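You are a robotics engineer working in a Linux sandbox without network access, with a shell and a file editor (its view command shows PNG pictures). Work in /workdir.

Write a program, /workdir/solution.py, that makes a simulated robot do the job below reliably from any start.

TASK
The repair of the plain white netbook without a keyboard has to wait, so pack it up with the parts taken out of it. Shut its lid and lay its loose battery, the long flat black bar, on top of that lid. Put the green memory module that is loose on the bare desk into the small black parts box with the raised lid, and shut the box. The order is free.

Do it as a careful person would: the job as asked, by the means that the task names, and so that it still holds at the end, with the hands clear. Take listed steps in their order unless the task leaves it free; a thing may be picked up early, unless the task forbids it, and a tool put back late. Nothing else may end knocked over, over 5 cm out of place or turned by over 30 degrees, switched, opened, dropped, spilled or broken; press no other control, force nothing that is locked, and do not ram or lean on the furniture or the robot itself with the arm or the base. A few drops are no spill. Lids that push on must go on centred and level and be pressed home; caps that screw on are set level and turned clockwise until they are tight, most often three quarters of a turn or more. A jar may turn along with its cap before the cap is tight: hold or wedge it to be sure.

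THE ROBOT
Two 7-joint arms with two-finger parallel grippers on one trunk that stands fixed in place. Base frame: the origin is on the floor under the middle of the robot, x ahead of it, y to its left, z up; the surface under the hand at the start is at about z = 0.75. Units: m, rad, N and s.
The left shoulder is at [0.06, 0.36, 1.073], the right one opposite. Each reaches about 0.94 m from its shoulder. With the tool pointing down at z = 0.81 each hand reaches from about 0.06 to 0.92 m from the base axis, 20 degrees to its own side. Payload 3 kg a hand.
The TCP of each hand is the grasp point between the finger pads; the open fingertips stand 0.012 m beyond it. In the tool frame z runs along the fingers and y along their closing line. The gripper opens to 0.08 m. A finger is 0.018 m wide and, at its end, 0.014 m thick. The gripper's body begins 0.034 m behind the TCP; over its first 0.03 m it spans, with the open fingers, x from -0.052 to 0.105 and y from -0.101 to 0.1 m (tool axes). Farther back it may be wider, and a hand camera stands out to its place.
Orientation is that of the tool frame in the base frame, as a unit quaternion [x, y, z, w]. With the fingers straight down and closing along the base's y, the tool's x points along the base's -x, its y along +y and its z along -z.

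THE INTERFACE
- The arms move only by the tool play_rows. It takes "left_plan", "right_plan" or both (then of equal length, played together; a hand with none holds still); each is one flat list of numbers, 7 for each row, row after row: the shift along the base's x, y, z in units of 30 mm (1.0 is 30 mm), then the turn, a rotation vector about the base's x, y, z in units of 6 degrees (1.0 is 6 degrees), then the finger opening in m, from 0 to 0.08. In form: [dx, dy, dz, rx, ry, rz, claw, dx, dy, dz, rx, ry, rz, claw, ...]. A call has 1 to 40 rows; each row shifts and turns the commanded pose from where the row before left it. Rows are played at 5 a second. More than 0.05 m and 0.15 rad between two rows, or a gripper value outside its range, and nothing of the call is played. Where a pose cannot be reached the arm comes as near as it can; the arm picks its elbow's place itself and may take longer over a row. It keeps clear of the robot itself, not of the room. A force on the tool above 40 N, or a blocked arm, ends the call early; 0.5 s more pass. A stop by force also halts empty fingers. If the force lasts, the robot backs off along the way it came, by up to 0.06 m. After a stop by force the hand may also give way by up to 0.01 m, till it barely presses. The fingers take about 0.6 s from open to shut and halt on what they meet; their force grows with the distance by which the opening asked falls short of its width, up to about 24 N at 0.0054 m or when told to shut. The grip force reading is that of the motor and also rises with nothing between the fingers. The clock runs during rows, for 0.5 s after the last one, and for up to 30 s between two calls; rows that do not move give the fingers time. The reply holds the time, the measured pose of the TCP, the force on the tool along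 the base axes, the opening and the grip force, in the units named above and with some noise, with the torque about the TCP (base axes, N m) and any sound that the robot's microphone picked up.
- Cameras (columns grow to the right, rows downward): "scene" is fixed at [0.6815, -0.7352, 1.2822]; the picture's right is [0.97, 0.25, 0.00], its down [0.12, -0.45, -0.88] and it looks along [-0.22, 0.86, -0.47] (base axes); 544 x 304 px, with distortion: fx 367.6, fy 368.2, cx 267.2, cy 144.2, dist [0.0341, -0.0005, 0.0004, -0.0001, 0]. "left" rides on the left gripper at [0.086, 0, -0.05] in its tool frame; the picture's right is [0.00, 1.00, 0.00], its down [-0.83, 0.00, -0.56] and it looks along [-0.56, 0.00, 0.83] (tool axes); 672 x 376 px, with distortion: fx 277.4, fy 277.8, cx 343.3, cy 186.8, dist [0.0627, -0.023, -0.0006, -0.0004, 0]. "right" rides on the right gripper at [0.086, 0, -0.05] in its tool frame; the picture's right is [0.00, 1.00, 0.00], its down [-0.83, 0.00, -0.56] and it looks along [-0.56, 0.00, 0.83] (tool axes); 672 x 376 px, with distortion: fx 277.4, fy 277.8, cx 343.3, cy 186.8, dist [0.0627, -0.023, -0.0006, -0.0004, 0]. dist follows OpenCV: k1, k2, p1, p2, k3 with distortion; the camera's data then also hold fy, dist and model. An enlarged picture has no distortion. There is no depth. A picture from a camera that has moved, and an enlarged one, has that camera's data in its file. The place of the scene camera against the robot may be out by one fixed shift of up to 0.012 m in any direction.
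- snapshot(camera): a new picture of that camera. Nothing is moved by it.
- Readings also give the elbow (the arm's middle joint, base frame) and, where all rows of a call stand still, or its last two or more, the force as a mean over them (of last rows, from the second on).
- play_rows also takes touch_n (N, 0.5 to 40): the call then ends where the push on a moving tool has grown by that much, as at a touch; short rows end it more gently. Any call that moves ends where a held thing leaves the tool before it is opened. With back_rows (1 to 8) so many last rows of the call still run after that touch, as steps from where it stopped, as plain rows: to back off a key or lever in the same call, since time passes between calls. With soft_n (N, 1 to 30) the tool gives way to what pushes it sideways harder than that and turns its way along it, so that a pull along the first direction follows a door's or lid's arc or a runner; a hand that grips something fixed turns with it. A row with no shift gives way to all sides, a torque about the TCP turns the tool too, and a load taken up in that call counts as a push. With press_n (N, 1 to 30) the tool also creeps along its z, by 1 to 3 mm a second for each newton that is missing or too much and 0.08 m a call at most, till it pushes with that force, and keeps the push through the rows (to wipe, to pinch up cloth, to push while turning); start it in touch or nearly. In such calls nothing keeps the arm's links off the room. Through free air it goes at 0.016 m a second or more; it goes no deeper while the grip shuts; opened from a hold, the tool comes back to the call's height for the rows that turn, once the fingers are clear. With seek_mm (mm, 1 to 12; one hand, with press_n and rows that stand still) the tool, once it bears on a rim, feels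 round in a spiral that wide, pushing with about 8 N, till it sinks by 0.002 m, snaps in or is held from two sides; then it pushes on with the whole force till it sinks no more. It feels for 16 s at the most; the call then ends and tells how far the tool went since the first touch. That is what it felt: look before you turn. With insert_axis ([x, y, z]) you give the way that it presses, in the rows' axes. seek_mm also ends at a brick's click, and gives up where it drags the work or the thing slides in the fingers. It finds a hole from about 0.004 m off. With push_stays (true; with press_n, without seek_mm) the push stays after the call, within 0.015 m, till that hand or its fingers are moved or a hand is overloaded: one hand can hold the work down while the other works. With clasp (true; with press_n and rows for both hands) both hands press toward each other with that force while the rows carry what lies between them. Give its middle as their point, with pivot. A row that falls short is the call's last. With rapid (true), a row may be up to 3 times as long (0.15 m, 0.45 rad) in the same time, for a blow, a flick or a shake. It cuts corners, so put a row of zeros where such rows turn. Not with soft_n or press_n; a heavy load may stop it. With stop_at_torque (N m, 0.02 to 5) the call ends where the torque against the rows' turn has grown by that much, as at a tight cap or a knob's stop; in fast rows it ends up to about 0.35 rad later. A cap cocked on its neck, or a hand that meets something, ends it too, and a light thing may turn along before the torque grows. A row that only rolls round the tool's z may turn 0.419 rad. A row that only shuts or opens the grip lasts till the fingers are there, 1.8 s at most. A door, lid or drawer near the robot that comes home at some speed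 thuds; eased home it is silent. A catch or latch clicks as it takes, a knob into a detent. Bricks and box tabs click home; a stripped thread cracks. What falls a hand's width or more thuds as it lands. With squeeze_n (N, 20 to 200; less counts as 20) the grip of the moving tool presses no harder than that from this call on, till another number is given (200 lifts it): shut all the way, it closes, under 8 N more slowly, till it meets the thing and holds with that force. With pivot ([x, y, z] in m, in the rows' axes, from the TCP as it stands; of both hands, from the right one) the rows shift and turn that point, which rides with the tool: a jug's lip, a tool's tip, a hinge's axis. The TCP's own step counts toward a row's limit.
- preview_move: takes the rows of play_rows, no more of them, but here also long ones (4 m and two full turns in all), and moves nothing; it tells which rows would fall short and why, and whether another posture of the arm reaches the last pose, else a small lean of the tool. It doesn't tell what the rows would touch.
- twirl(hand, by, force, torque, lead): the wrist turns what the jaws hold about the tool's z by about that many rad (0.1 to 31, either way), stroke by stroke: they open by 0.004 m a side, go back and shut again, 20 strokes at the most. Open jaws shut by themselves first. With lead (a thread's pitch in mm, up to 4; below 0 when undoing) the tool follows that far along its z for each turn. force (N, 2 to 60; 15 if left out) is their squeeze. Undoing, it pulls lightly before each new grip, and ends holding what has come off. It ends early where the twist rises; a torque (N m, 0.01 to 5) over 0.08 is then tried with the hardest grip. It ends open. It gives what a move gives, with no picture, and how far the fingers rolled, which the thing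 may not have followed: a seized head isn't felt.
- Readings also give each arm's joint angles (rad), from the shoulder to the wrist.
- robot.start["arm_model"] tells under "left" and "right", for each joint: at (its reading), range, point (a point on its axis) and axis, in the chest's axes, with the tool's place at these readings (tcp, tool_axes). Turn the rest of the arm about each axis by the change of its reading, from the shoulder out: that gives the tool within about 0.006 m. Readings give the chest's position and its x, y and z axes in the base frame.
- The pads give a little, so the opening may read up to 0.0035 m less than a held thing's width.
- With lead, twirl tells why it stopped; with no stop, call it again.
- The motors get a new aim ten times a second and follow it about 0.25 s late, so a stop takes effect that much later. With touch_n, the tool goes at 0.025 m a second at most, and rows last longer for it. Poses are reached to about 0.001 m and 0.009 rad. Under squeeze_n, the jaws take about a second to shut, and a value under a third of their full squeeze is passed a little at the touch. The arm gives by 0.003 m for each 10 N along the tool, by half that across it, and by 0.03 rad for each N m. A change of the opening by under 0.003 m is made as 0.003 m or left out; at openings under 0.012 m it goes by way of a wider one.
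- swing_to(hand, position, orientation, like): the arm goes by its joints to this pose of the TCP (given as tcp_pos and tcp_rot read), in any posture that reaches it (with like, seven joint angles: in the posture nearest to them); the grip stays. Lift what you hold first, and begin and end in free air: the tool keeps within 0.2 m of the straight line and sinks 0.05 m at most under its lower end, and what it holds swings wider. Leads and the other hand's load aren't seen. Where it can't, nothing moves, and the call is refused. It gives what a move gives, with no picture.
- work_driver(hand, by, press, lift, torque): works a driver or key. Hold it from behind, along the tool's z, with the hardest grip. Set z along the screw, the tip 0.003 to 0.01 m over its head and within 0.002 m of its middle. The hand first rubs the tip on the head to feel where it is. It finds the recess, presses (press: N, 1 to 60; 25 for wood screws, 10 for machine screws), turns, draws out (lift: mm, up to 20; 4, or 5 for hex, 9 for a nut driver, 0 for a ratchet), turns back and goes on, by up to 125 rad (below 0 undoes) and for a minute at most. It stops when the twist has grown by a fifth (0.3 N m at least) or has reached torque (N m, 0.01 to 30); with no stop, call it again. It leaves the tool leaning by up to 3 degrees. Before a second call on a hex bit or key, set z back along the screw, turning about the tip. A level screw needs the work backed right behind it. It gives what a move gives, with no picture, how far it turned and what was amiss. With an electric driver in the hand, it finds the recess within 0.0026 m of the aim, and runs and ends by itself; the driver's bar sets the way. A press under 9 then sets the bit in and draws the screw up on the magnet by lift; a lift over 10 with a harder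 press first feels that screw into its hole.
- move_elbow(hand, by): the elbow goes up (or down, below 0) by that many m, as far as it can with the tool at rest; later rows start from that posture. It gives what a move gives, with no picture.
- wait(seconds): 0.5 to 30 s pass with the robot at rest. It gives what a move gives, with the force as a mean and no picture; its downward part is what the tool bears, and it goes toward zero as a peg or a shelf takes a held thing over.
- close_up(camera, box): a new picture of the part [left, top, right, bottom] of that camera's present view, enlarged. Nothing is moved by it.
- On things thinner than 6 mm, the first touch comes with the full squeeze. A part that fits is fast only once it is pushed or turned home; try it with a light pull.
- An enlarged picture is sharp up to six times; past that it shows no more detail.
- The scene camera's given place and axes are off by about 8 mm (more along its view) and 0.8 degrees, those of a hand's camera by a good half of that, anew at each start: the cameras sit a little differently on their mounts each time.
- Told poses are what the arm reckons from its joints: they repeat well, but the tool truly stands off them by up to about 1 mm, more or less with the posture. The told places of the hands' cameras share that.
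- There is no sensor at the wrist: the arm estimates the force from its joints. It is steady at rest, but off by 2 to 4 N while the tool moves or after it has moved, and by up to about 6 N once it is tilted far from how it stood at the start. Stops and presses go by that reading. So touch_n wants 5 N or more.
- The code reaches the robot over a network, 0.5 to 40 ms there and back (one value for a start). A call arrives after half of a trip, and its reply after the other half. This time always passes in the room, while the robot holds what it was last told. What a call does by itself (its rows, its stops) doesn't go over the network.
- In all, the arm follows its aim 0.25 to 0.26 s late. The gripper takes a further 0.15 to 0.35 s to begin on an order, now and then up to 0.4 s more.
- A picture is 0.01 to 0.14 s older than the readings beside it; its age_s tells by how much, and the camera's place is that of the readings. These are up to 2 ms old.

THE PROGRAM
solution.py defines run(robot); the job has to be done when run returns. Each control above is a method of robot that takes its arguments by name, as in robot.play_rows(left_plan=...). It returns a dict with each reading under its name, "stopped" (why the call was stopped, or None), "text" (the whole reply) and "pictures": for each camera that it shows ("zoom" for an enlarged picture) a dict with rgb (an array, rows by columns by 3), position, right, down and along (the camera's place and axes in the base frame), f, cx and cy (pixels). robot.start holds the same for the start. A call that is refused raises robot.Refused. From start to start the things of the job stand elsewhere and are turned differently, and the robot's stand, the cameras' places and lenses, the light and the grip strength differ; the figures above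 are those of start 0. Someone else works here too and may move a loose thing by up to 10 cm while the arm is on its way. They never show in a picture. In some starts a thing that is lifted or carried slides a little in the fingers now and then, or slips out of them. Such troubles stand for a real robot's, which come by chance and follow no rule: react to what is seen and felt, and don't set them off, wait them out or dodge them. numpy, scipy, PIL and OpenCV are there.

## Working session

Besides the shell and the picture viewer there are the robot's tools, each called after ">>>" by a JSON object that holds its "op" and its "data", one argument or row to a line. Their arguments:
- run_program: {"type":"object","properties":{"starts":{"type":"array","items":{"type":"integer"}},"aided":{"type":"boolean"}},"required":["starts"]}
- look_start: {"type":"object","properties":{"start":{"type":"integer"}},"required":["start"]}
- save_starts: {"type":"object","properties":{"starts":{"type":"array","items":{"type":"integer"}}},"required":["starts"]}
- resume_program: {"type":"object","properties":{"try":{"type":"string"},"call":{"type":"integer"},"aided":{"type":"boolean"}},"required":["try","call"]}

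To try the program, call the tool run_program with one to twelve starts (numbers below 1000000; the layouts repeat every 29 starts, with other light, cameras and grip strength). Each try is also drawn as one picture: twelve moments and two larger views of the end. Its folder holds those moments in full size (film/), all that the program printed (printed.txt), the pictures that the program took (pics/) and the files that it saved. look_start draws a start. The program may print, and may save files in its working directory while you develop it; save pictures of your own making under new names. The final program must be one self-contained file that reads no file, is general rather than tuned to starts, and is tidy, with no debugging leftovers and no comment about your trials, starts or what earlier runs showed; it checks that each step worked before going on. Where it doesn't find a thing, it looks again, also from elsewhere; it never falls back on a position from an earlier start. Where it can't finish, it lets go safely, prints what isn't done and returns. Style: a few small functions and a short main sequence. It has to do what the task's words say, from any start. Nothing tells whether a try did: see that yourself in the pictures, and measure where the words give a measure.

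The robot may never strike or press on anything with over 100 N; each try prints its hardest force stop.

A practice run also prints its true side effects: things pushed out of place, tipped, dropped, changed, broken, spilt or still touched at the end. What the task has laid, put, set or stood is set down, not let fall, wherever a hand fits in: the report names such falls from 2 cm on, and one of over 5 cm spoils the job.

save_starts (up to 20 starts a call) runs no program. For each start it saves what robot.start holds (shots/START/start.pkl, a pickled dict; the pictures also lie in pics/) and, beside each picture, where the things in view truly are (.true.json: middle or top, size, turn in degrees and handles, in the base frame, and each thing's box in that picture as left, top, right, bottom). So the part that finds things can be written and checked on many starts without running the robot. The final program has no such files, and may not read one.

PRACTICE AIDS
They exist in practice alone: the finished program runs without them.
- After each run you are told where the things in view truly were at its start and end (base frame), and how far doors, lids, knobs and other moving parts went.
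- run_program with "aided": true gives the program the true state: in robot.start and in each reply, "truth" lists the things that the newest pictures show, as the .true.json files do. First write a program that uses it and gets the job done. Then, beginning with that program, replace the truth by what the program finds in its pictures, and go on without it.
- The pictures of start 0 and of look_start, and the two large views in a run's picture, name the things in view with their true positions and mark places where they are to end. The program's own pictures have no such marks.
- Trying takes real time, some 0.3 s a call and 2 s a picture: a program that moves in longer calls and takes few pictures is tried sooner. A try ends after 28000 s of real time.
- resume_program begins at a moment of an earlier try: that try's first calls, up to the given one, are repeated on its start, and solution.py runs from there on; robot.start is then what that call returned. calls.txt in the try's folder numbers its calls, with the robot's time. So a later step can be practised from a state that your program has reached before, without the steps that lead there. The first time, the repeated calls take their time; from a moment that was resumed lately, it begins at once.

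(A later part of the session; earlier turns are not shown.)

View /workdir/view/m.png

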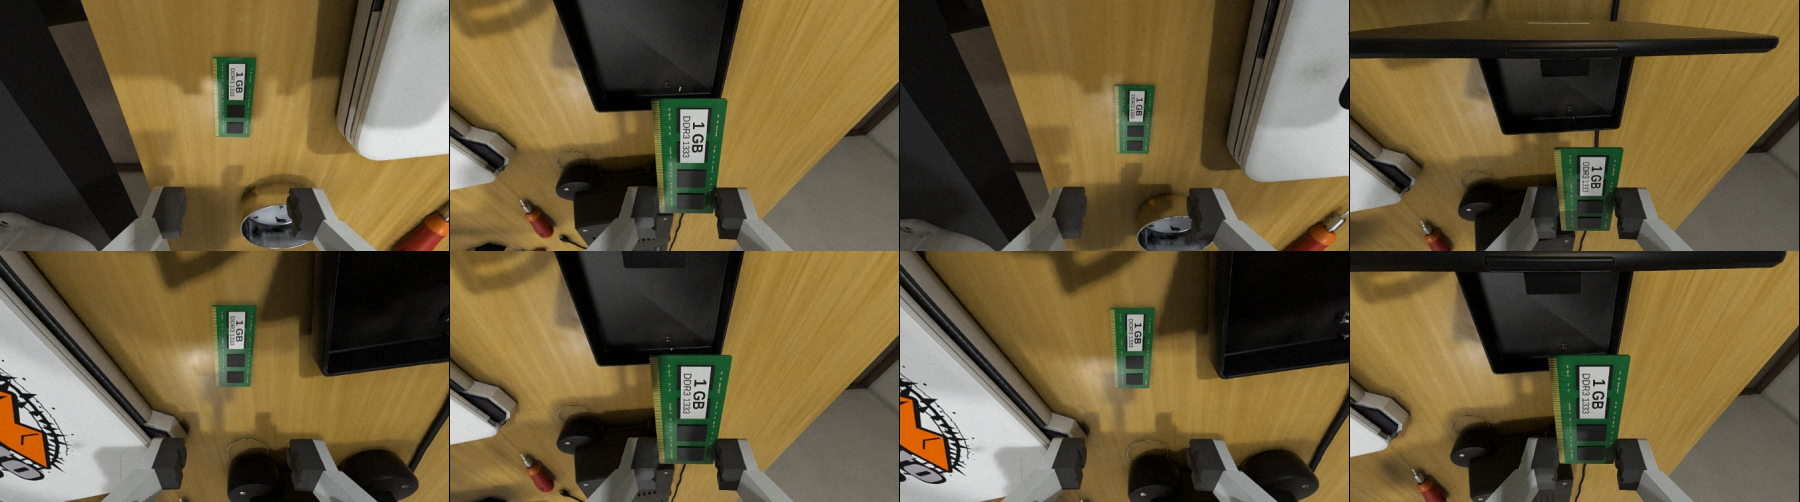

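```bash
cd /workdir/dev; cat parts/a_models.py parts/b_vision.py
```

```text
"""Pack up the plain netbook: shut it, lay its battery on it, and shut its memory module in the box.

A pose is [x, y, z, yaw, lean x, lean y]; a thing's pose ends with the angle of its lid.
Each frame has z up. A lid's hinge runs along x on the +y side; a hand's camera sits on its -x side.
"""

from functools import cache
from itertools import product
from typing import NamedTuple

import cv2
import numpy as np
from scipy.ndimage import maximum_filter, minimum_filter
from scipy.optimize import differential_evolution, least_squares
from scipy.spatial.transform import Rotation

DESK = 0.75
TRAVEL = 0.96  # a TCP this high is clear of everything on the desk
TIP = 0.012  # from the TCP to the fingertips
UP = np.array([0.0, 0.0, 1.0])
CUBE = np.array(list(product((-0.5, 0.5), repeat=3)))


class Setback(Exception):
    """A step did not go as planned."""


class Kind(NamedTuple):
    name: str
    colour: str
    blocks: tuple  # (middle, size) of the body, then of the shut lid
    rim: float  # how far inside and outside its outline the colour is tested
    distance: float  # how high above the desk it is looked at from
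    heights: tuple = (0,)  # how high above the desk it may rest
    hinge: tuple = ()
    angles: tuple = (0,)  # the lid angles that a search starts from
    top: float = 0  # the height of the shut lid
    latched: bool = False


NETBOOK = Kind("netbook", "white", (((0, 0, 0.022), (0.265, 0.182, 0.006)), ((0, -0.003, 0.03), (0.265, 0.178, 0.003))),
               0.01, 0.38, hinge=(0, 0.086, 0.032), angles=(1.6, 1.8, 2, 2.2, 2.4), top=0.038)
BOX = Kind("parts box", "dark", (((0, 0, 0.018), (0.135, 0.11, 0.022)), ((0, 0, 0.033), (0.134, 0.11, 0.004))),
           0.012, 0.3, hinge=(0, 0.055, 0.031), angles=(1.55, 1.8), top=0.035, latched=True)
BATTERY = Kind("battery", "dark", (((0, 0, 0.009), (0.188, 0.046, 0.018)),), 0.01, 0.28, (0, 0.02, 0.038))
MODULE = Kind("memory module", "green", (((0, 0, 0.001), (0.068, 0.03, 0.002)),), 0.006, 0.26, np.arange(0, 0.13, 0.01))
BOX_FLOOR = 0.007


def ramp(value, zero, one):
    return np.clip((value - zero) / (one - zero), 0, 1)


def wrap(angle):
    return (angle + np.pi) % (2 * np.pi) - np.pi


def heading(angle):
    return np.array([np.cos(angle), np.sin(angle), 0])


def frame(pose):
    """The axes of a pose as columns; its -z is tipped toward its lean."""
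    return (Rotation.from_rotvec([pose[5], -pose[4], 0]) * Rotation.from_rotvec(pose[3] * UP)).as_matrix()


def posed(points, pose):
    return points @ frame(pose).T + pose[:3]


def raised(pose, by):
    return np.r_[pose[:3] + by, pose[3:]]


def filled(middle, size):
    """Points all through a block."""
    return np.array(list(product(*[np.linspace(-s / 2, s / 2, min(int(s / 0.014) + 2, 16)) for s in size]))) + middle


def fingers(opening):
    """The corners of both fingers in the hand's frame."""
    taper = CUBE * (0.018, 1, 0.046) + (0, 0.5, 0.011)
    taper[:, 1] = opening / 2 + taper[:, 1] * np.where(CUBE[:, 2] > 0, 0.026, 0.014)
    return [taper, taper * (1, -1, 1)]


HAND = np.vstack([filled((0, 0, 0.04), (0.066, 0.204, 0.012)), filled((-0.026, 0, 0.047), (0.157, 0.05, 0.026)),
                  filled((0, 0, 0.1), (0.1, 0.204, 0))[::2], filled((0, 0, 0.15), (0.18, 0.18, 0))[::2]])


class Thing:
    """A kind of thing at a pose, with the origin and axes of its body and of its lid."""

    def __init__(self, kind, pose):
        self.kind, self.pose = kind, np.array(pose, float)
        self.at, self.axes, self.angle = self.pose[:3], frame(pose), pose[6]
        frames = [(self.at, self.axes)]
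        if kind.hinge:
            lid = self.axes @ Rotation.from_rotvec([-self.angle, 0, 0]).as_matrix()
            frames.append((self.at + (self.axes - lid) @ kind.hinge, lid))
        self.blocks = [(origin + axes @ middle, axes, np.array(size))
                       for (origin, axes), (middle, size) in zip(frames, kind.blocks)]

    def opened(self, angle):
        return Thing(self.kind, [*self.pose[:6], angle])

    def corners(self):
        return [middle + CUBE * size @ axes.T for middle, axes, size in self.blocks]

    def gap(self, points):
        """Each point's distance from the thing."""
        beyond = np.array([abs((points - middle) @ axes) - size / 2 for middle, axes, size in self.blocks])
        return np.linalg.norm(beyond.clip(0), axis=-1).min(axis=0)

    def margin(self, points):
        """How far all the points keep within the body's outline, seen from above."""
        middle, axes, size = self.blocks[0]
        return (size / 2 - abs((points - middle) @ axes))[:, :2].min()


def colour_maps(rgb):
    """How far each pixel is wood, white, green or dark, judged against the desk's own colour."""
    image = cv2.GaussianBlur(rgb.astype(np.float32), (0, 0), 0.8)
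    yellow = image[..., :2].min(axis=2) - image[..., 2]
    desk = np.median(image[yellow >= 0.7 * np.percentile(yellow, 98)], axis=0)
    r, g, b = np.moveaxis(image / desk * np.float32([0.72, 0.54, 0.25]) + 0.01, 2, 0)
    wood = ramp(b / g, 0.8, 0.65) * ramp(g / r, 0.5, 0.6) * ramp(g / r, 1, 0.9) * ramp(r, 0.18, 0.28)
    white = ramp(b, 0.3, 0.55) * (1 - wood)
    green = ramp(r / g, 0.95, 0.65) * ramp(b / g, 1.1, 0.9) * ramp(g, 0.06, 0.12)
    outlines, _ = cv2.findContours(np.uint8(green > 0.4), cv2.RETR_EXTERNAL, cv2.CHAIN_APPROX_SIMPLE)
    for outline in outlines:
        cv2.fillConvexPoly(green, cv2.convexHull(outline), 1)
    return {"wood": wood, "white": white, "green": green, "dark": np.clip(1 - wood - white - green, 0, 1)}


class View:
    """A hand camera's picture as undistorted colour maps, without what the given blocks hide."""

    def __init__(self, camera, picture, hiding):
        self.camera, self.eye = camera, np.array(picture["position"])
        self.axes = np.array([picture["right"], picture["down"], picture["along"]]).T
        self.focal, self.centre = np.array([picture["f"], picture["fy"]]), np.array([picture["cx"], picture["cy"]])
        lens = np.c_[np.diag([*self.focal, 0])[:, :2], [*self.centre, 1]], np.array(picture["dist"], float)
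        self.maps = {name: cv2.undistort(m, *lens) for name, m in colour_maps(picture["rgb"]).items()}
        self.seen = cv2.erode(cv2.undistort(np.ones_like(self.maps["wood"]), *lens), np.ones((5, 5)))
        for block in hiding:
            self.hide(block, 24)

    def hide(self, corners, border):
        """Disregard what lies behind a block, and so many pixels round it."""
        hull = cv2.convexHull(np.int32(self.project(corners)))
        cv2.fillConvexPoly(self.seen, hull, 0)
        cv2.polylines(self.seen, [hull], True, 0, 2 * border)

    def project(self, points, mount=np.zeros(6)):
        """Pixels of points, for a camera that is shifted and turned on its mount by that much."""
        local = ((points - self.eye) @ self.axes - mount[:3]) @ Rotation.from_rotvec(mount[3:]).as_matrix()
        return local[..., :2] / np.maximum(local[..., 2:], 0.01) * self.focal + self.centre

    def read(self, colour, pixels):
        value, seen = (cv2.remap(m, np.float32(pixels), None, cv2.INTER_LINEAR) for m in (self.maps[colour], self.seen))
        return value * seen, seen


def probes(thing, grow):
    """Points round the edge of each block, that far outside it."""
    ring = np.array([p for a in (-0.5, 0.5) for b in np.linspace(-0.4, 0.4, 5) for p in ((a, b, 0), (b, a, 0))])
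    return np.vstack([middle + ring * (size + 2 * grow) @ axes.T for middle, axes, size in thing.blocks])


def guesses(views, kind, centre, radius):
    """The few poses at which the views show the kind's colour inside its outline and not outside."""
    cell = kind.rim / 2 + 0.001
    pad, n = int(0.3 / cell), int(2 * radius / cell)
    ticks = np.arange(-pad, n + pad) * cell - radius
    grid = np.stack(np.meshgrid(centre[0] + ticks, centre[1] + ticks, 0, indexing="ij"), -1)[:, :, 0]

    @cache
    def layer(level):
        colour, seen = np.sum([v.read(kind.colour, v.project(grid + UP * level * cell)) for v in views], axis=0)
        return (colour - seen / 2) / (seen + 0.5)

    def total(points):
        return sum(layer(k)[pad + i:pad + i + n, pad + j:pad + j + n] for i, j, k in np.int32(np.rint(points / cell)))

    found, best = [], []
    for height, angle, yaw in product(kind.heights, kind.angles, np.radians(range(0, 360 if kind.hinge else 180, 6))):
        pose = np.array([0, 0, DESK + height, yaw, 0, 0, angle])
        thing = Thing(kind, pose)
        score = total(probes(thing, -kind.rim)) - total(probes(thing, kind.rim))
        pose[:2] = grid[pad:, pad:][np.unravel_index(score.argmax(), score.shape)][:2]
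        found.append((score.max() * (1 - height), pose))
    for _, pose in sorted(found, key=lambda f: -f[0]):
        if all(np.linalg.norm(pose[:2] - p[:2]) > 0.03 or abs(wrap(pose - p))[3:].max() > 0.5 for p in best):
            best.append(pose)
    return best[:14]


def outline(pixels):
    """Points round the blocks with these corner pixels: each one's mix of the corners, and its outward normal."""
    blocks, unit, found = np.float32(pixels).reshape(-1, 8, 2), np.eye(len(pixels)), []
    for index, block in enumerate(blocks):
        hull = 8 * index + cv2.convexHull(block, returnPoints=False)[:, 0]
        others = [cv2.convexHull(other) for other in np.delete(blocks, index, axis=0)]
        for a, b in zip(hull, np.roll(hull, -1)):
            side = pixels[b] - pixels[a]
            length = np.linalg.norm(side)
            for t in np.linspace(0.1, 0.9, min(int(length / 7), 20)):
                if all(cv2.pointPolygonTest(o, tuple(pixels[a] + t * side), True) < 6 * index - 3 for o in others):
                    found.append([*(unit[a] * (1 - t) + unit[b] * t), side[1] / length, -side[0] / length])
    return np.hsplit(np.array(found or [[*unit[0], 0, 0]]), [-2])


def edges(view, mount, thing, reach):
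    """The seen points of the thing's outline, the pixel of the nearest edge for each, and whether that is strong."""
    mixes, normals = outline(view.project(np.vstack(thing.corners()), mount))
    steps = np.arange(-reach - 2, reach + 2.1, 0.5)
    line = view.project(mixes @ np.vstack(thing.corners()), mount)[:, None] + steps[:, None] * normals[:, None]
    value, seen = view.read(thing.kind.colour, line)
    drop = (value[:, :-8] + value[:, 2:-6] - value[:, 6:-2] - value[:, 8:]) / 2
    best = (drop * (1 - 0.3 * (steps[4:-4] / reach) ** 2)).argmax(axis=1)
    rows = np.flatnonzero(seen.min(axis=1) > 0.9)
    return mixes[rows], normals[rows], line[rows, best[rows] + 4], drop[rows, best[rows]] > 0.35


class Fit(NamedTuple):
    evidence: float  # points of the outline that lie on an edge, less those that do not
    thing: Thing


def fit(views, kind, guess):
    """Pull a guess, and the cameras' mounts with it, onto the edges."""
    spread = np.array([0.05, 0.05, 0.02 if kind.heights[-1] else 0.002, 0.5, 0.015, 0.015, 0.3] + 2 * ([0.003] * 3 + [0.005] * 3))

    def unpack(x):
        return Thing(kind, guess + (x * spread)[:7]), dict(zip(("left", "right"), (x * spread)[7:].reshape(2, 6)))

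    def misses(x, soft):
        thing, mounts = unpack(x)
        corners = np.vstack(thing.corners())
        miss = np.concatenate([((v.project(mix @ corners, mounts[v.camera]) - edge) * normal).sum(axis=1)[strong]
                               for v, (mix, normal, edge, strong) in zip(views, matches)])
        return np.r_[2 * x, np.sign(miss) * np.sqrt(np.log1p((miss / soft) ** 2)) * soft]

    x = np.zeros(len(spread))
    for reach in (14, 9, 5, 3, 2):
        thing, mounts = unpack(x)
        matches = [edges(v, mounts[v.camera], thing, reach) for v in views]
        x = least_squares(misses, x, args=[reach / 3], max_nfev=8).x
    strong = np.concatenate([match[3] for match in matches])
    return Fit(strong.sum() - (~strong).sum() - x @ x, unpack(x)[0])


def find(views, kind, centre, radius):
    """The best fit of the kind to the views within that distance of the centre."""
    fits = [fit(views, kind, guess) for guess in guesses(views, kind, centre, radius)]
    fits = [f for f in fits if f.thing.angle > min(kind.angles) - 0.6]
    return max(fits, key=lambda f: f.evidence, default=Fit(0, None))
```

```bash
cd /workdir/dev; cat parts/c_arm.py parts/d_bench.py
```

```text
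class Arm:
    """One arm: what it reaches, how it moves, and what it holds."""

    def __init__(self, robot, name):
        self.robot, self.name, self.reply = robot, name, robot.start
        self.shoulder = np.add(robot.start["chest position"], robot.start["arm_model"][name]["point"][1])
        self.side = np.sign(self.shoulder[1])
        self.opening, self.load, self.taken_at, self.clicked = 0.08, [], None, False

    def bearing(self, point):
        return np.arctan2(*(point[:2] - self.shoulder[:2])[::-1])

    def easy_yaw(self, point):
        """The middle of the wrist's range of yaw at that point."""
        return self.bearing(point) - self.side * np.pi / 4

    def unwrapped(self, pose):
        pose = np.array(pose, float)
        pose[3] = self.easy_yaw(pose) + wrap(pose[3] - self.easy_yaw(pose))
        return pose

    def pose(self):
        axes = Rotation.from_quat(self.reply[f"{self.name}_tcp_rot"]).as_matrix() * (-1, 1, -1)
        lean = -axes[:2, 2] / np.sinc(np.arccos(min(1, axes[2, 2])) / np.pi)
        ahead = axes[:, 0] @ frame([0, 0, 0, 0, *lean])
        return self.unwrapped([*self.reply[f"{self.name}_tcp_pos"], np.arctan2(ahead[1], ahead[0]), *lean])

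    def width(self):
        return self.reply[f"{self.name}_opening"]

    def spare(self, pose):
        """How much farther the arm could stretch at that pose, and how much more it could fold."""
        up = frame(pose)[:, 2]
        wrist = pose[:3] + 0.207 * up - self.shoulder
        across = np.sqrt(wrist @ wrist - (wrist @ up) ** 2)
        return 0.719 - np.hypot(wrist @ up, across - 0.088), across - 0.28

    def strain(self, pose):
        """A cost for being near the end of the reach or of the wrist's range, and for leaning."""
        short = max(0, 0.025 - min(self.spare(pose)))
        return 1e4 * short ** 2 + (wrap(pose[3] - self.easy_yaw(pose)) / 2.4) ** 10 + 4 * pose[4:] @ pose[4:]

    def play(self, goals, step, **how):
        """Go through the goals in straight lines. Gives the reason for a stop, or None."""
        path = [self.pose()]
        for goal in map(self.unwrapped, goals):
            change = goal - path[-1]
            count = max(np.linalg.norm(change[:3]) / step, (abs(change[3]) + np.linalg.norm(change[4:])) / 0.14)
            path += list(np.linspace(path[-1], goal, int(count) + 2)[1:])
        rows = [[*(b - a)[:3] / 0.03, *Rotation.from_matrix(frame(b) @ frame(a).T).as_rotvec(degrees=True) / 6, self.opening]
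                for a, b in zip(path, path[1:] + path[-1:])]
        for first in range(0, len(rows), 40):
            self.reply = self.robot.play_rows(**{f"{self.name}_plan": np.ravel(rows[first:first + 40]).tolist()}, **how)
            self.clicked |= "click" in self.reply["text"]
            if self.reply["stopped"]:
                return self.reply["stopped"]
        return None

    def move(self, *goals, step=0.04, **how):
        if stopped := self.play(goals, step, **how):
            raise Setback(f"the {self.name} arm stopped: {stopped}")
        if np.linalg.norm(self.pose()[:3] - goals[-1][:3]) > 0.01:
            raise Setback(f"the {self.name} arm fell short")

    def touch(self, goal, depth, force):
        """Go down to the goal, and up to that depth beyond it, until something bears the hand."""
        if not (self.play([raised(goal, 0.015 * UP)], 0.01, touch_n=force)
                or self.play([raised(goal, -depth * UP)], 0.0015, touch_n=force)):
            raise Setback(f"the {self.name} hand touched nothing")

    def set_fingers(self, opening):
        self.opening = opening
        self.play([], 1)
        self.play([self.pose()] * 3, 1)

    def release(self):
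        """Open the fingers a little round the load and rise from it."""
        self.set_fingers(self.width() + 0.012)
        self.load = []
        self.move(raised(self.pose(), 0.04 * UP), step=0.01)

    def rise(self):
        pose = self.pose()
        if pose[2] < TRAVEL - 0.02:
            self.move(raised(pose, (TRAVEL - pose[2]) * UP), step=0.025)

    def park(self):
        goal = np.array([0.38, 0.52 * self.side, 1.1, 0, 0, 0])
        if np.linalg.norm(self.pose()[:3] - goal[:3]) > 0.02:
            self.rise()
            self.move(goal)

    def view(self):
        picture = self.robot.snapshot(camera=self.name)["pictures"][self.name]
        return View(self.name, picture, [posed(block, self.pose()) for block in fingers(self.width()) + self.load])

    def look(self, spot, turn, height):
        """View a spot of the desk at a slant, from as near to the wanted side as the arm reaches."""
        yaw = self.easy_yaw(spot) + turn
        eye = np.array([*spot, DESK + height]) - 0.4 * height * heading(yaw)
        for _ in range(200):
            lean = np.arctan2((spot - eye[:2]) @ heading(yaw)[:2], height) - 0.5
            pose = np.r_[eye, yaw, lean * heading(yaw)[:2]]
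            pose[:3] -= frame(pose) @ (-0.086, 0, 0.05)
            stretch, fold = self.spare(pose)
            if min(stretch, fold) > 0.018:
                break
            eye += 0.005 * np.sign(stretch - fold) * heading(self.bearing(pose))
        self.rise()
        self.opening = 0.08
        self.move(raised(pose, max(0, TRAVEL - pose[2]) * UP))
        return self.view()


class Bench:
    """Both arms, and what their cameras have shown of the desk."""

    CELL = 0.005
    GRID = np.stack(np.meshgrid(np.arange(0.1, 1.15, CELL), np.arange(-0.6, 0.6, CELL), DESK, indexing="ij"), -1)[:, :, 0]
    LEVELS = np.arange(0.005, 0.13, 0.01)

    def __init__(self, robot):
        self.arms = [Arm(robot, "left"), Arm(robot, "right")]
        self.known, self.doubted, self.rings, self.overview = {}, [], [], []
        self.free = np.zeros((len(self.LEVELS), *self.GRID.shape[:2]))

    def use(self, arm):
        for other in self.arms:
            if other is not arm:
                other.park()
        return arm

    def ring(self, spot, height, turns=(2.1, 0, -2.1)):
        """Views from round a spot, by the arms that are near it. They are kept until something is handled."""
        for centre, how, views in self.rings:
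            if np.linalg.norm(centre - spot) < 0.07 and how == turns:
                return views
        near = [np.linalg.norm(spot - arm.shoulder[:2]) for arm in self.arms]
        views = [self.use(arm).look(spot, arm.side * turn, height)
                 for arm, distance in zip(self.arms, near) if distance < min(near) + 0.14 for turn in turns]
        for view, (index, level) in product(views, enumerate(self.LEVELS)):
            pixels = view.project(self.GRID + level * UP)
            self.free[index] += view.read("wood", pixels)[0] + 0.6 * (level > NETBOOK.top) * view.read("white", pixels)[0]
        self.rings.append((spot, turns, views))
        return views

    def spots(self, kind):
        """Where to look for a thing: where it was last seen, then where views of the whole desk suggest."""
        if kind.name in self.known:
            yield self.known[kind.name].at[:2]
            if kind.hinge:
                return
        for ahead, turns in ((0.6, (2, 0, -2)), (0.45, (1.3, -1.3)), (0.75, (2.3, 0.8, -0.8, -2.3))):
            if kind.name in self.known or not self.overview or ahead != 0.6:
                self.overview = [view for side in (0.16, -0.16) for view in self.ring(np.array([ahead, side]), 0.45, turns)]
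            best = find(self.overview, kind, (0.6, 0), 0.48)
            if best.evidence > 0:
                yield best.thing.at[:2]

    def locate(self, *kinds):
        """Look closely until the thing is found as one of these kinds, the likelier ones first."""
        for spot in self.spots(kinds[0]):
            for turns, extra in (((2.1, 0, -2.1), 0), ((1.6, -0.5, -2.3), 0.08)):
                views = self.ring(spot, kinds[0].distance + extra, turns)
                for kind in kinds:
                    best = find(views, kind, spot, 0.13)
                    if best.evidence > 30:
                        self.known[kind.name] = best.thing
                        return best.thing
        raise Setback(f"the {kinds[0].name} was not found")

    def confirm(self, arm, thing):
        """Check with one more picture that the thing is still there, unless a second look has just found it there."""
        if any(np.linalg.norm(thing.at[:2] - doubted.at[:2]) < 0.008 for doubted in self.doubted):
            return
        views, kind = [arm.view()], thing.kind._replace(heights=[thing.at[2] - DESK], angles=[thing.angle])
        here, best = fit(views, kind, thing.pose), find(views, kind, thing.at, 0.12)
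        now = best if best.evidence > here.evidence + 10 else here
        if here.evidence < -15 or now.evidence > 20 and np.linalg.norm(now.thing.at[:2] - thing.at[:2]) > 0.012:
            self.doubted.append(thing)
            raise Setback(f"the {kind.name} seems to have moved")

    def approach(self, arm, pose, opening, thing):
        """Bring a hand down to a pose above the thing that it is to work on."""
        self.use(arm).rise()
        arm.opening, self.rings = opening, []
        arm.move(raised(pose, max(0, TRAVEL - pose[2]) * UP))
        arm.move(pose, step=0.01, touch_n=8)
        self.confirm(arm, thing)

    def cells(self, points):
        return np.int32((points - self.GRID[0, 0])[:, :2] / self.CELL + 0.5).clip(0, np.array(self.GRID.shape[:2]) - 1)

    def footprint(self, points):
        hull = cv2.convexHull(self.cells(points)[:, ::-1].copy())
        return cv2.fillConvexPoly(np.zeros(self.GRID.shape[:2], np.uint8), hull, 1)

    def relief(self, *ignored):
        """A function that tells how far points lie under what may stand on the desk, without the ignored things."""
        desk = cv2.erode(self.footprint(self.GRID[minimum_filter(self.free[0], 9) > 1.5]), np.ones((3, 3)))
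        heights = DESK + desk * ((self.free < 1.5) * self.LEVELS[:, None, None]).max(axis=0)
        for thing in self.known.values():
            for corners in thing.corners():
                if thing in ignored:
                    heights[maximum_filter(self.footprint(corners), 5) > 0] = DESK
                else:
                    heights = np.maximum(heights, self.footprint(corners) * corners[:, 2].max())
        heights = maximum_filter(heights, 5)
        return lambda points: heights[tuple(self.cells(points).T)] - points[:, 2]

    def carry(self, arm, goal):
        """Take the load to just above the goal, as low as what lies on the way allows."""
        depth, points = self.relief(), np.vstack([HAND, *(filled(c.mean(0), np.ptp(c, axis=0)) for c in arm.load)])
        poses = np.linspace(arm.pose(), arm.unwrapped(goal), 16)
        needed = [pose[2] + max(depth(posed(points, pose)).max(), 0.01) + 0.025 for pose in poses]
        poses[:, 2] = maximum_filter(needed, 5)
        arm.move(poses[0], step=0.012)
        arm.move(*poses[1:], step=0.03)
```

```bash
cd /workdir/dev; cat parts/e_steps.py parts/z_debug.py; cat build.sh lg.sh sub.py v.py
```

```text
def crowding(points, depth, thing=None):
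    """A cost for points that lie under the relief or near the thing."""
    under = (depth(points) + 0.008).clip(0)
    near = ramp(thing.gap(points), 0.018, 0) ** 2 if thing else np.zeros(1)
    return 20 * under.max() + 300 * under.mean() + 3 * near.max() + 0.03 * near.sum()


def cheapest(plan, limits):
    """The result (cost, ...) of the plan at its best arguments within plus and minus the limits."""
    best = differential_evolution(lambda x: plan(*x)[0], [(-limit, limit) for limit in limits],
                                  maxiter=35, popsize=14, tol=0, seed=0, polish=False)
    return plan(*best.x)


def behind_lid(thing, along, turn, clear=0):
    """The pose, turned as given, whose shut fingers lie against the back of the lid near its edge."""
    (middle, axes, size), hand = thing.blocks[1], frame([0, 0, 0, *turn])
    up, outward = hand[:, 2], -axes[:, 1]
    back = np.cross(up, thing.axes[:, 0])
    edge = middle + axes @ (along, -size[1] / 2, thing.kind.top - thing.kind.blocks[1][0][2])
    tip = edge - 0.022 * (up if outward @ back > 0 else outward)
    return np.r_[tip + (abs(back @ hand) @ (0.009, 0.016, 0) + clear) * back + TIP * up, turn]


def resting(pose, points, height):
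    """The pose at which the lowest of the hand's points is that high above the desk."""
    return raised(pose, (DESK + height - posed(points, pose)[:, 2].min()) * UP)


def plan_shutting(arm, thing, depth):
    """Cost, arm, the poses that get behind the lid and sweep it down, and the pose that presses it home."""
    stages = [thing.opened(angle) for angle in np.linspace(max(thing.angle, 0.25), 0.25, 13)]
    wider = thing.opened(stages[0].angle + 0.016 / thing.blocks[1][2][1])

    def plan(along, yaw, *lean):
        turn = arm.easy_yaw(thing.at) + yaw, *lean
        entry = behind_lid(wider, along, turn, 0.008)
        press = resting(np.r_[thing.at + along * thing.axes[:, 0], turn], np.vstack(fingers(0)), thing.kind.top)
        checks = [(entry, stages[0]), (press, thing.opened(0))] + [(behind_lid(s, along, turn), s) for s in stages[::4]]
        cost = max(arm.strain(pose) + crowding(posed(HAND, pose), depth, stage) for pose, stage in checks)
        cost += arm.strain(raised(entry, 0.06 * frame(entry)[:, 2])) + 100 * along ** 2 + np.cos(turn[0] - thing.pose[3]) ** 2
        return cost, along, entry, press

    cost, along, entry, press = cheapest(plan, (0.042, 2.4, 0.6, 0.6))
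    return cost, arm, entry, [behind_lid(stage, along, entry[3:]) for stage in stages], press


def shut(bench, kind):
    """Push a lid down from behind with shut fingers, press it home, and feel that it lies level."""
    thing = bench.locate(kind, kind._replace(angles=(0, 0.5, 1)))
    depth = bench.relief(thing)
    _, arm, entry, sweep, press = min((plan_shutting(arm, thing, depth) for arm in bench.arms), key=lambda p: p[0])
    bench.approach(arm, raised(entry, 0.06 * frame(entry)[:, 2]), 0, thing)
    arm.move(entry, step=0.004, touch_n=7)
    arm.move(*sweep, step=0.004, touch_n=14)
    lifted = raised(sweep[-1], 0.008 * UP)
    arm.move(lifted, raised(press, (lifted[2] - press[2]) * UP), touch_n=7)
    arm.touch(press, 0.008, 14)
    if abs(arm.pose()[2] - press[2]) > 0.006 or kind.latched and not arm.clicked:
        raise Setback(f"the {kind.name}'s lid is not home")
    bench.known[kind.name] = thing.opened(0)


def plan_grip(arm, thing, offset, depth, holder):
    """Cost, pose and opening for a grip across the thing, that far from its middle."""
    options = []
    for yaw, room in product(thing.pose[3] + np.array([0, np.pi]), (0.024, 0.012)):
        pose = np.r_[thing.at[:2] - offset * heading(yaw)[:2], max(thing.at[2], DESK) + TIP, yaw, 0, 0]
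        opening = thing.kind.blocks[0][1][1] + room
        cost = crowding(posed(HAND, pose), depth, holder) + crowding(posed(np.vstack(fingers(opening)), pose), depth)
        options.append((arm.strain(pose) + cost + 10 * abs(offset) - 10 * room, pose, opening))
    return min(options, key=lambda o: o[0])


def plan_drop(arm, load, holder, height, depth):
    """Cost and pose for setting the load down well within the holder's outline."""
    points = np.vstack([load, *fingers(np.ptp(load[:, 1]) + 0.012)])

    def plan(x, y, yaw, *lean):
        pose = resting(np.r_[holder.at + (x, y, 0), arm.easy_yaw(holder.at) + yaw, lean], points, height)
        tight = max(0, 0.024 - holder.margin(posed(points, pose)))
        cost = arm.strain(pose) + crowding(posed(HAND, pose), depth, holder) + 6e3 * tight ** 2
        centring = 100 * np.sum((posed(load, pose) - holder.at)[:, :2] ** 2) / 8
        return cost + centring + arm.strain(raised(pose, 0.15 * UP)), pose

    return cheapest(plan, (0.06, 0.06, 2.4, 0.35, 0.35))


def plan_transfers(bench, thing, holder, height):
    """For each arm and place of the grip: cost, arm, load in the hand's frame, grip pose, opening, drop pose."""
    depth, (middle, size) = bench.relief(thing, holder), thing.kind.blocks[0]
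    for arm, offset in product(bench.arms, (0, -0.02, 0.02)):
        load = CUBE * size + middle + (offset, 0, -TIP - size[2] / 6)
        grip_cost, grip, opening = plan_grip(arm, thing, offset, depth, holder)
        drop_cost, drop = plan_drop(arm, load, holder, height, depth)
        yield grip_cost + drop_cost, arm, load, grip, opening, drop


def pick(bench, arm, thing, load, grip, opening):
    """Feel down beside the thing to what it lies on, and grip it."""
    _, width, thickness = thing.kind.blocks[0][1]
    bench.approach(arm, raised(grip, 0.07 * UP), opening, thing)
    arm.touch(grip, 0.03, 6)
    arm.move(raised(arm.pose(), thickness / 6 * UP))
    arm.set_fingers(0)
    if abs(arm.width() - width) > 0.005:
        arm.release()
        raise Setback(f"the grip missed the {thing.kind.name}")
    arm.load, arm.taken_at = [load], arm.pose()


def stow(bench, kind, holder_kind, height):
    """Set a thing down at that height within the holder's outline, and see that it lies there."""
    holder, thing = bench.locate(holder_kind), bench.locate(kind)
    _, arm, load, grip, opening, drop = min(plan_transfers(bench, thing, holder, height), key=lambda p: p[0])
    pick(bench, arm, thing, load, grip, opening)
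    bench.carry(arm, drop)
    bench.confirm(arm, holder)
    arm.touch(drop, 0.01, 6)
    if arm.pose()[2] > drop[2] + 0.012:
        raise Setback(f"something is in the way of the {kind.name}")
    arm.release()
    bench.known[kind.name] = Thing(kind, [*posed(load, drop).mean(axis=0), drop[3], 0, 0, 0])
    holder = bench.locate(holder_kind)
    if holder.angle > 1:
        for view in bench.rings[-1][2]:
            view.hide(holder.corners()[1], 2)
    if holder.margin(bench.locate(kind).corners()[0]) < 0:
        raise Setback(f"the {kind.name} does not lie where it should")


def recover(bench):
    """Put back whatever a hand still holds, and lift the hands clear."""
    for arm in bench.arms:
        if arm.load and arm.width() > 0.01:
            bench.carry(arm, arm.taken_at)
            arm.touch(arm.taken_at, 0.02, 6)
            arm.release()
        arm.load = []
        arm.rise()


def attempt(bench, step, *arguments):
    """Try a step a few times. Tells whether it worked."""
    for _ in range(5):
        try:
            recover(bench)
            step(bench, *arguments)
            return True
        except Setback as setback:
            print("Setback:", setback)
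    return False


def run(robot):
    bench = Bench(robot)
    jobs = ([("shut the netbook", shut, NETBOOK),
             ("lay the battery on its lid", stow, BATTERY, NETBOOK._replace(angles=(0,)), NETBOOK.top)],
            [("put the memory module into the box", stow, MODULE, BOX, BOX_FLOOR),
             ("shut the box", shut, BOX)])
    for steps in jobs:
        while steps and attempt(bench, *steps[0][1:]):
            steps.pop(0)
        for name, *_ in steps:
            print("Not done:", name)
    attempt(bench, lambda bench: bench.use(None))


import time, pickle
np.set_printoptions(precision=3, suppress=True, linewidth=200)
_log = open("log.txt", "w", buffering=1)
_T0 = time.time()
def _say(*a): print(f"{time.time()-_T0:5.0f}", *a, file=_log)
def _wrap(owner, name, show):
    f = owner[name] if isinstance(owner, dict) else getattr(owner, name)
    def g(*a, **k):
        r = f(*a, **k); show(r, *a, **k); return r
    if isinstance(owner, dict): owner[name] = g
    else: setattr(owner, name, g)
_G = globals()
_wrap(_G, "find", lambda r, v, k, c, rad: _say("find", k.name, len(v), "views r", rad, "->", round(r.evidence), r.thing and r.thing.pose))
_wrap(_G, "plan_shutting", lambda r, *a: _say("plan_shut", r[1].name, round(r[0], 2), "entry", r[2], "press", r[4]))
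_wrap(_G, "plan_grip", lambda r, a, t, o, *x: _say("plan_grip", a.name, o, round(r[0], 2), r[1], r[2]))
_wrap(_G, "plan_drop", lambda r, a, l, h, *x: _say("   plan_drop", round(r[0], 2), r[1], "gap %.3f margin %.3f spare %.3f" % (h.gap(posed(HAND, r[1])).min(), h.margin(posed(l, r[1])), a.spare(r[1])[0])))
def _played(r, s, goals, step, **how):
    if r or how or s.load or not goals:
        _say("play", s.name, "t", s.reply["t"], how, "at", s.pose(), "F", s.reply[s.name + "_force"], "open", s.width(), r and r[:70], "CLICK" * ("click" in s.reply["text"]), "THUD" * ("thud" in s.reply["text"]))
_wrap(Arm, "play", _played)
_confirm = Bench.confirm
def _conf(s, arm, thing):
    view = arm.view; v = view(); arm.view = lambda: v
    h = fit([v], thing.kind._replace(heights=[thing.at[2] - DESK]), thing.pose)
    _say("confirm", thing.kind.name, "here", round(h.evidence), h.thing.pose - thing.pose)
    try: _confirm(s, arm, thing)
    finally: del arm.view
Bench.confirm = _conf
_VIEWS = []
_vinit = View.__init__
def _vi(s, camera, picture, hiding):
    _vinit(s, camera, picture, hiding); p = dict(picture); p["rgb"] = cv2.imencode(".png", p["rgb"])[1]
    _VIEWS.append((camera, p, hiding)); _say("view", len(_VIEWS) - 1, camera, s.eye)
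View.__init__ = _vi
_print = print
_run = run
def run(robot):
    global print
    def print(*a, **k):
        _print(*a, **k)
        if "file" not in k: _say("PRINT", *a)
    try: _run(robot)
    finally: pickle.dump(_VIEWS, open("views.pkl", "wb")); _say("end")
#!/bin/bash
cd /workdir/dev/parts; cat a_*.py b_*.py c_*.py d_*.py e_*.py > ../sol.py
if [ "$1" = clean ]; then cp ../sol.py /workdir/solution.py; else cat ../sol.py z_debug.py > /workdir/solution.py; fi
python3 -c "import ast;ast.parse(open('/workdir/solution.py').read())"; wc -l ../sol.py
#!/bin/bash
grep -v " view \|plan_grip\|plan_drop\|plan_shut" /workdir/runs/*_start$1/log.txt | grep -v "} at .* None  $" | sed 's/stopped in row \([0-9]*\) ([a-z]* hand): the force on the tool.\{0,25\}/TOUCH\1/; s/{.touch_n.: \([0-9]*\)}/tn\1/; s/  */ /g; s/memory //; s/parts //' | cut -c1-${2:-170}
def sub(f,*pairs):
    s=open('/workdir/dev/parts/'+f).read()
    for a,b in zip(pairs[::2],pairs[1::2]):
        if isinstance(a,tuple): i=s.index(a[0]); j=s.index(a[1],i) if a[1] else len(s); s=s[:i]+b+s[j:]; continue
        assert s.count(a)==1,(f,a,s.count(a)); s=s.replace(a,b)
    open('/workdir/dev/parts/'+f,'w').write(s)
import sys,pickle,cv2,numpy as np,glob
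from mont import mont
exec(open('/workdir/dev/sol.py').read())
np.set_printoptions(precision=3,suppress=True,linewidth=200)
def views(run):
    out=[]
    for cam,p,h in pickle.load(open(glob.glob(f'/workdir/runs/{run}*')[0]+'/views.pkl','rb')):
        p['rgb']=cv2.imdecode(p['rgb'],1); out.append((cam,p,h))
    return out
def show(vs,things=(),cols=3,w=560,maps=True):
    ims=[]
    for cam,p,h in vs:
        v=View(cam,p,h); a=p['rgb'][...,::-1].copy()
        m=(np.dstack([v.maps['white'],v.maps['green'],v.maps['wood']])*255*(.4+.6*v.seen[...,None])+60*(1-v.seen[...,None])).astype(np.uint8)
        for t in things:
            for b in t.corners(): cv2.polylines(m,[cv2.convexHull(np.int32(v.project(b)*16))],True,(0,255,255),1,16,4)
        ims.append(np.vstack([a,m]) if maps else a)
    mont(ims,'/workdir/view/m.png',cols,w,int(w*ims[0].shape[0]/672))
if __name__=='__main__':
    V=views(sys.argv[1]); show([V[int(i)] for i in sys.argv[2].split(',')])
```

```bash
cd /workdir/dev; ls ../runs; ./lg.sh 201 150; cat ../runs/*_start201/printed.txt | head -40
```

```text
003_start1
004_start0
005_start0
006_start0
007_start15
007_start8
008_start101
008_start102
008_start103
008_start104
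008_start105
008_start106
008_start107
008_start108
008_start109
008_start110
008_start111
008_start112
009_start0
010_start201
010_start202
010_start203
010_start204
 21 find netbook 6 views r 0.48 -> 215 [ 0.319 0.202 0.75 5.212 0.003 -0.001 2.344]
 33 find netbook 3 views r 0.13 -> 249 [ 0.32 0.201 0.75 5.21 -0.004 -0.009 2.33 ]
 48 confirm netbook here 16 [-0.003 0. -0. -0.004 -0. -0. 0.004]
 49 find netbook 1 views r 0.12 -> 25 [0.428 0.224 0.75 0.524 0.002 0.001 2.971]
 65 play left t 99.1 tn14 at [ 0.32 0.202 0.802 0.344 -0.201 -0.131] F [-0.6, -1.2, 5.7] open 0.0 TOUCH15
 73 find netbook 3 views r 0.13 -> 212 [ 0.316 0.2 0.751 2.058 0.003 -0.009 -0.015]
 75 find battery 6 views r 0.48 -> 149 [ 0.549 -0.228 0.745 -0.004 0.003 0.001 0. ]
 86 find battery 3 views r 0.13 -> 154 [ 0.551 -0.226 0.746 -0.003 0.004 0. -0. ]
 98 confirm battery here 33 [ 0.005 0.004 0.002 -0. -0.007 0. 0. ]
 98 find battery 1 views r 0.12 -> 33 [ 0.557 -0.223 0.748 -0.002 -0.006 0. -0. ]
 101 play right t 155.1 tn6 at [ 0.551 -0.227 0.762 -0.006 0.002 -0. ] F [-0.5, 1.4, 1.4] open 0.058 TOUCH13
 110 confirm netbook here 14 [-0.002 -0.001 0.002 0.005 0.001 -0.002 0.048]
 111 find netbook 1 views r 0.12 -> 18 [ 0.314 0.2 0.751 2.071 0.002 -0.003 0.039]
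 114 play right t 174.9 tn6 at [0.317 0.2 0.81 1.568 0.001 0.001] F [1.0, 1.0, 0.1] open 0.0459 TOUCH8
 125 find netbook 3 views r 0.13 -> 212 [ 0.316 0.2 0.751 2.061 0.004 -0.012 -0.02 ]
 126 find battery 3 views r 0.13 -> 144 [ 0.316 0.198 0.786 1.568 0.001 0. -0. ]
 129 find box 6 views r 0.48 -> 120 [ 0.811 -0.064 0.75 2.729 0.009 -0.003 1.745]
 150 find box 6 views r 0.13 -> 177 [ 0.812 -0.063 0.749 2.74 0.011 -0.003 1.764]
 152 find module 6 views r 0.48 -> 32 [ 0.336 -0.152 0.74 1.611 0.002 0. 0. ]
 162 find module 3 views r 0.13 -> 67 [ 0.342 -0.151 0.741 1.575 0. 0. -0. ]
 175 confirm module here 48 [-0.004 0.001 0.005 0.005 0.001 -0.004 0. ]
 175 find module 1 views r 0.12 -> 48 [ 0.338 -0.15 0.746 1.578 0.001 -0.004 -0. ]
 178 play left t 283.2 tn6 at [ 0.342 -0.171 0.762 -1.567 -0.001 -0.001] F [0.4, -0.7, 2.9] open 0.0417 TOUCH12
 188 confirm box here 54 [-0.004 0.002 0.002 0. 0.005 -0.002 -0.125]
 189 find box 1 views r 0.12 -> 53 [ 0.808 -0.06 0.751 2.736 0.008 -0.004 1.624]
 196 play left t 305.3 tn6 at [ 0.805 -0.063 0.8 -1.613 0.327 -0.341] F [0.6, 2.1, 2.5] open 0.0297 TOUCH7
 219 find box 6 views r 0.13 -> 180 [ 0.811 -0.063 0.75 2.739 0.008 -0. 1.76 ]
 221 find module 6 views r 0.13 -> 102 [ 0.815 -0.05 0.759 1.433 0. -0.001 -0. ]
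 224 find box 6 views r 0.13 -> 152 [ 0.811 -0.063 0.75 2.745 -0.004 0. 1.55 ]
 234 confirm box here 43 [-0.004 0.003 -0. 0.01 0.01 -0.003 0.195]
 235 find box 1 views r 0.12 -> 44 [ 0.807 -0.06 0.75 2.759 0.008 -0.003 1.74 ]
 248 play right t 381.6 tn14 at [ 0.785 -0.051 0.799 1.093 0.093 0.036] F [-2.0, 1.9, 2.1] open 0.0 TOUCH17
 250 end
```

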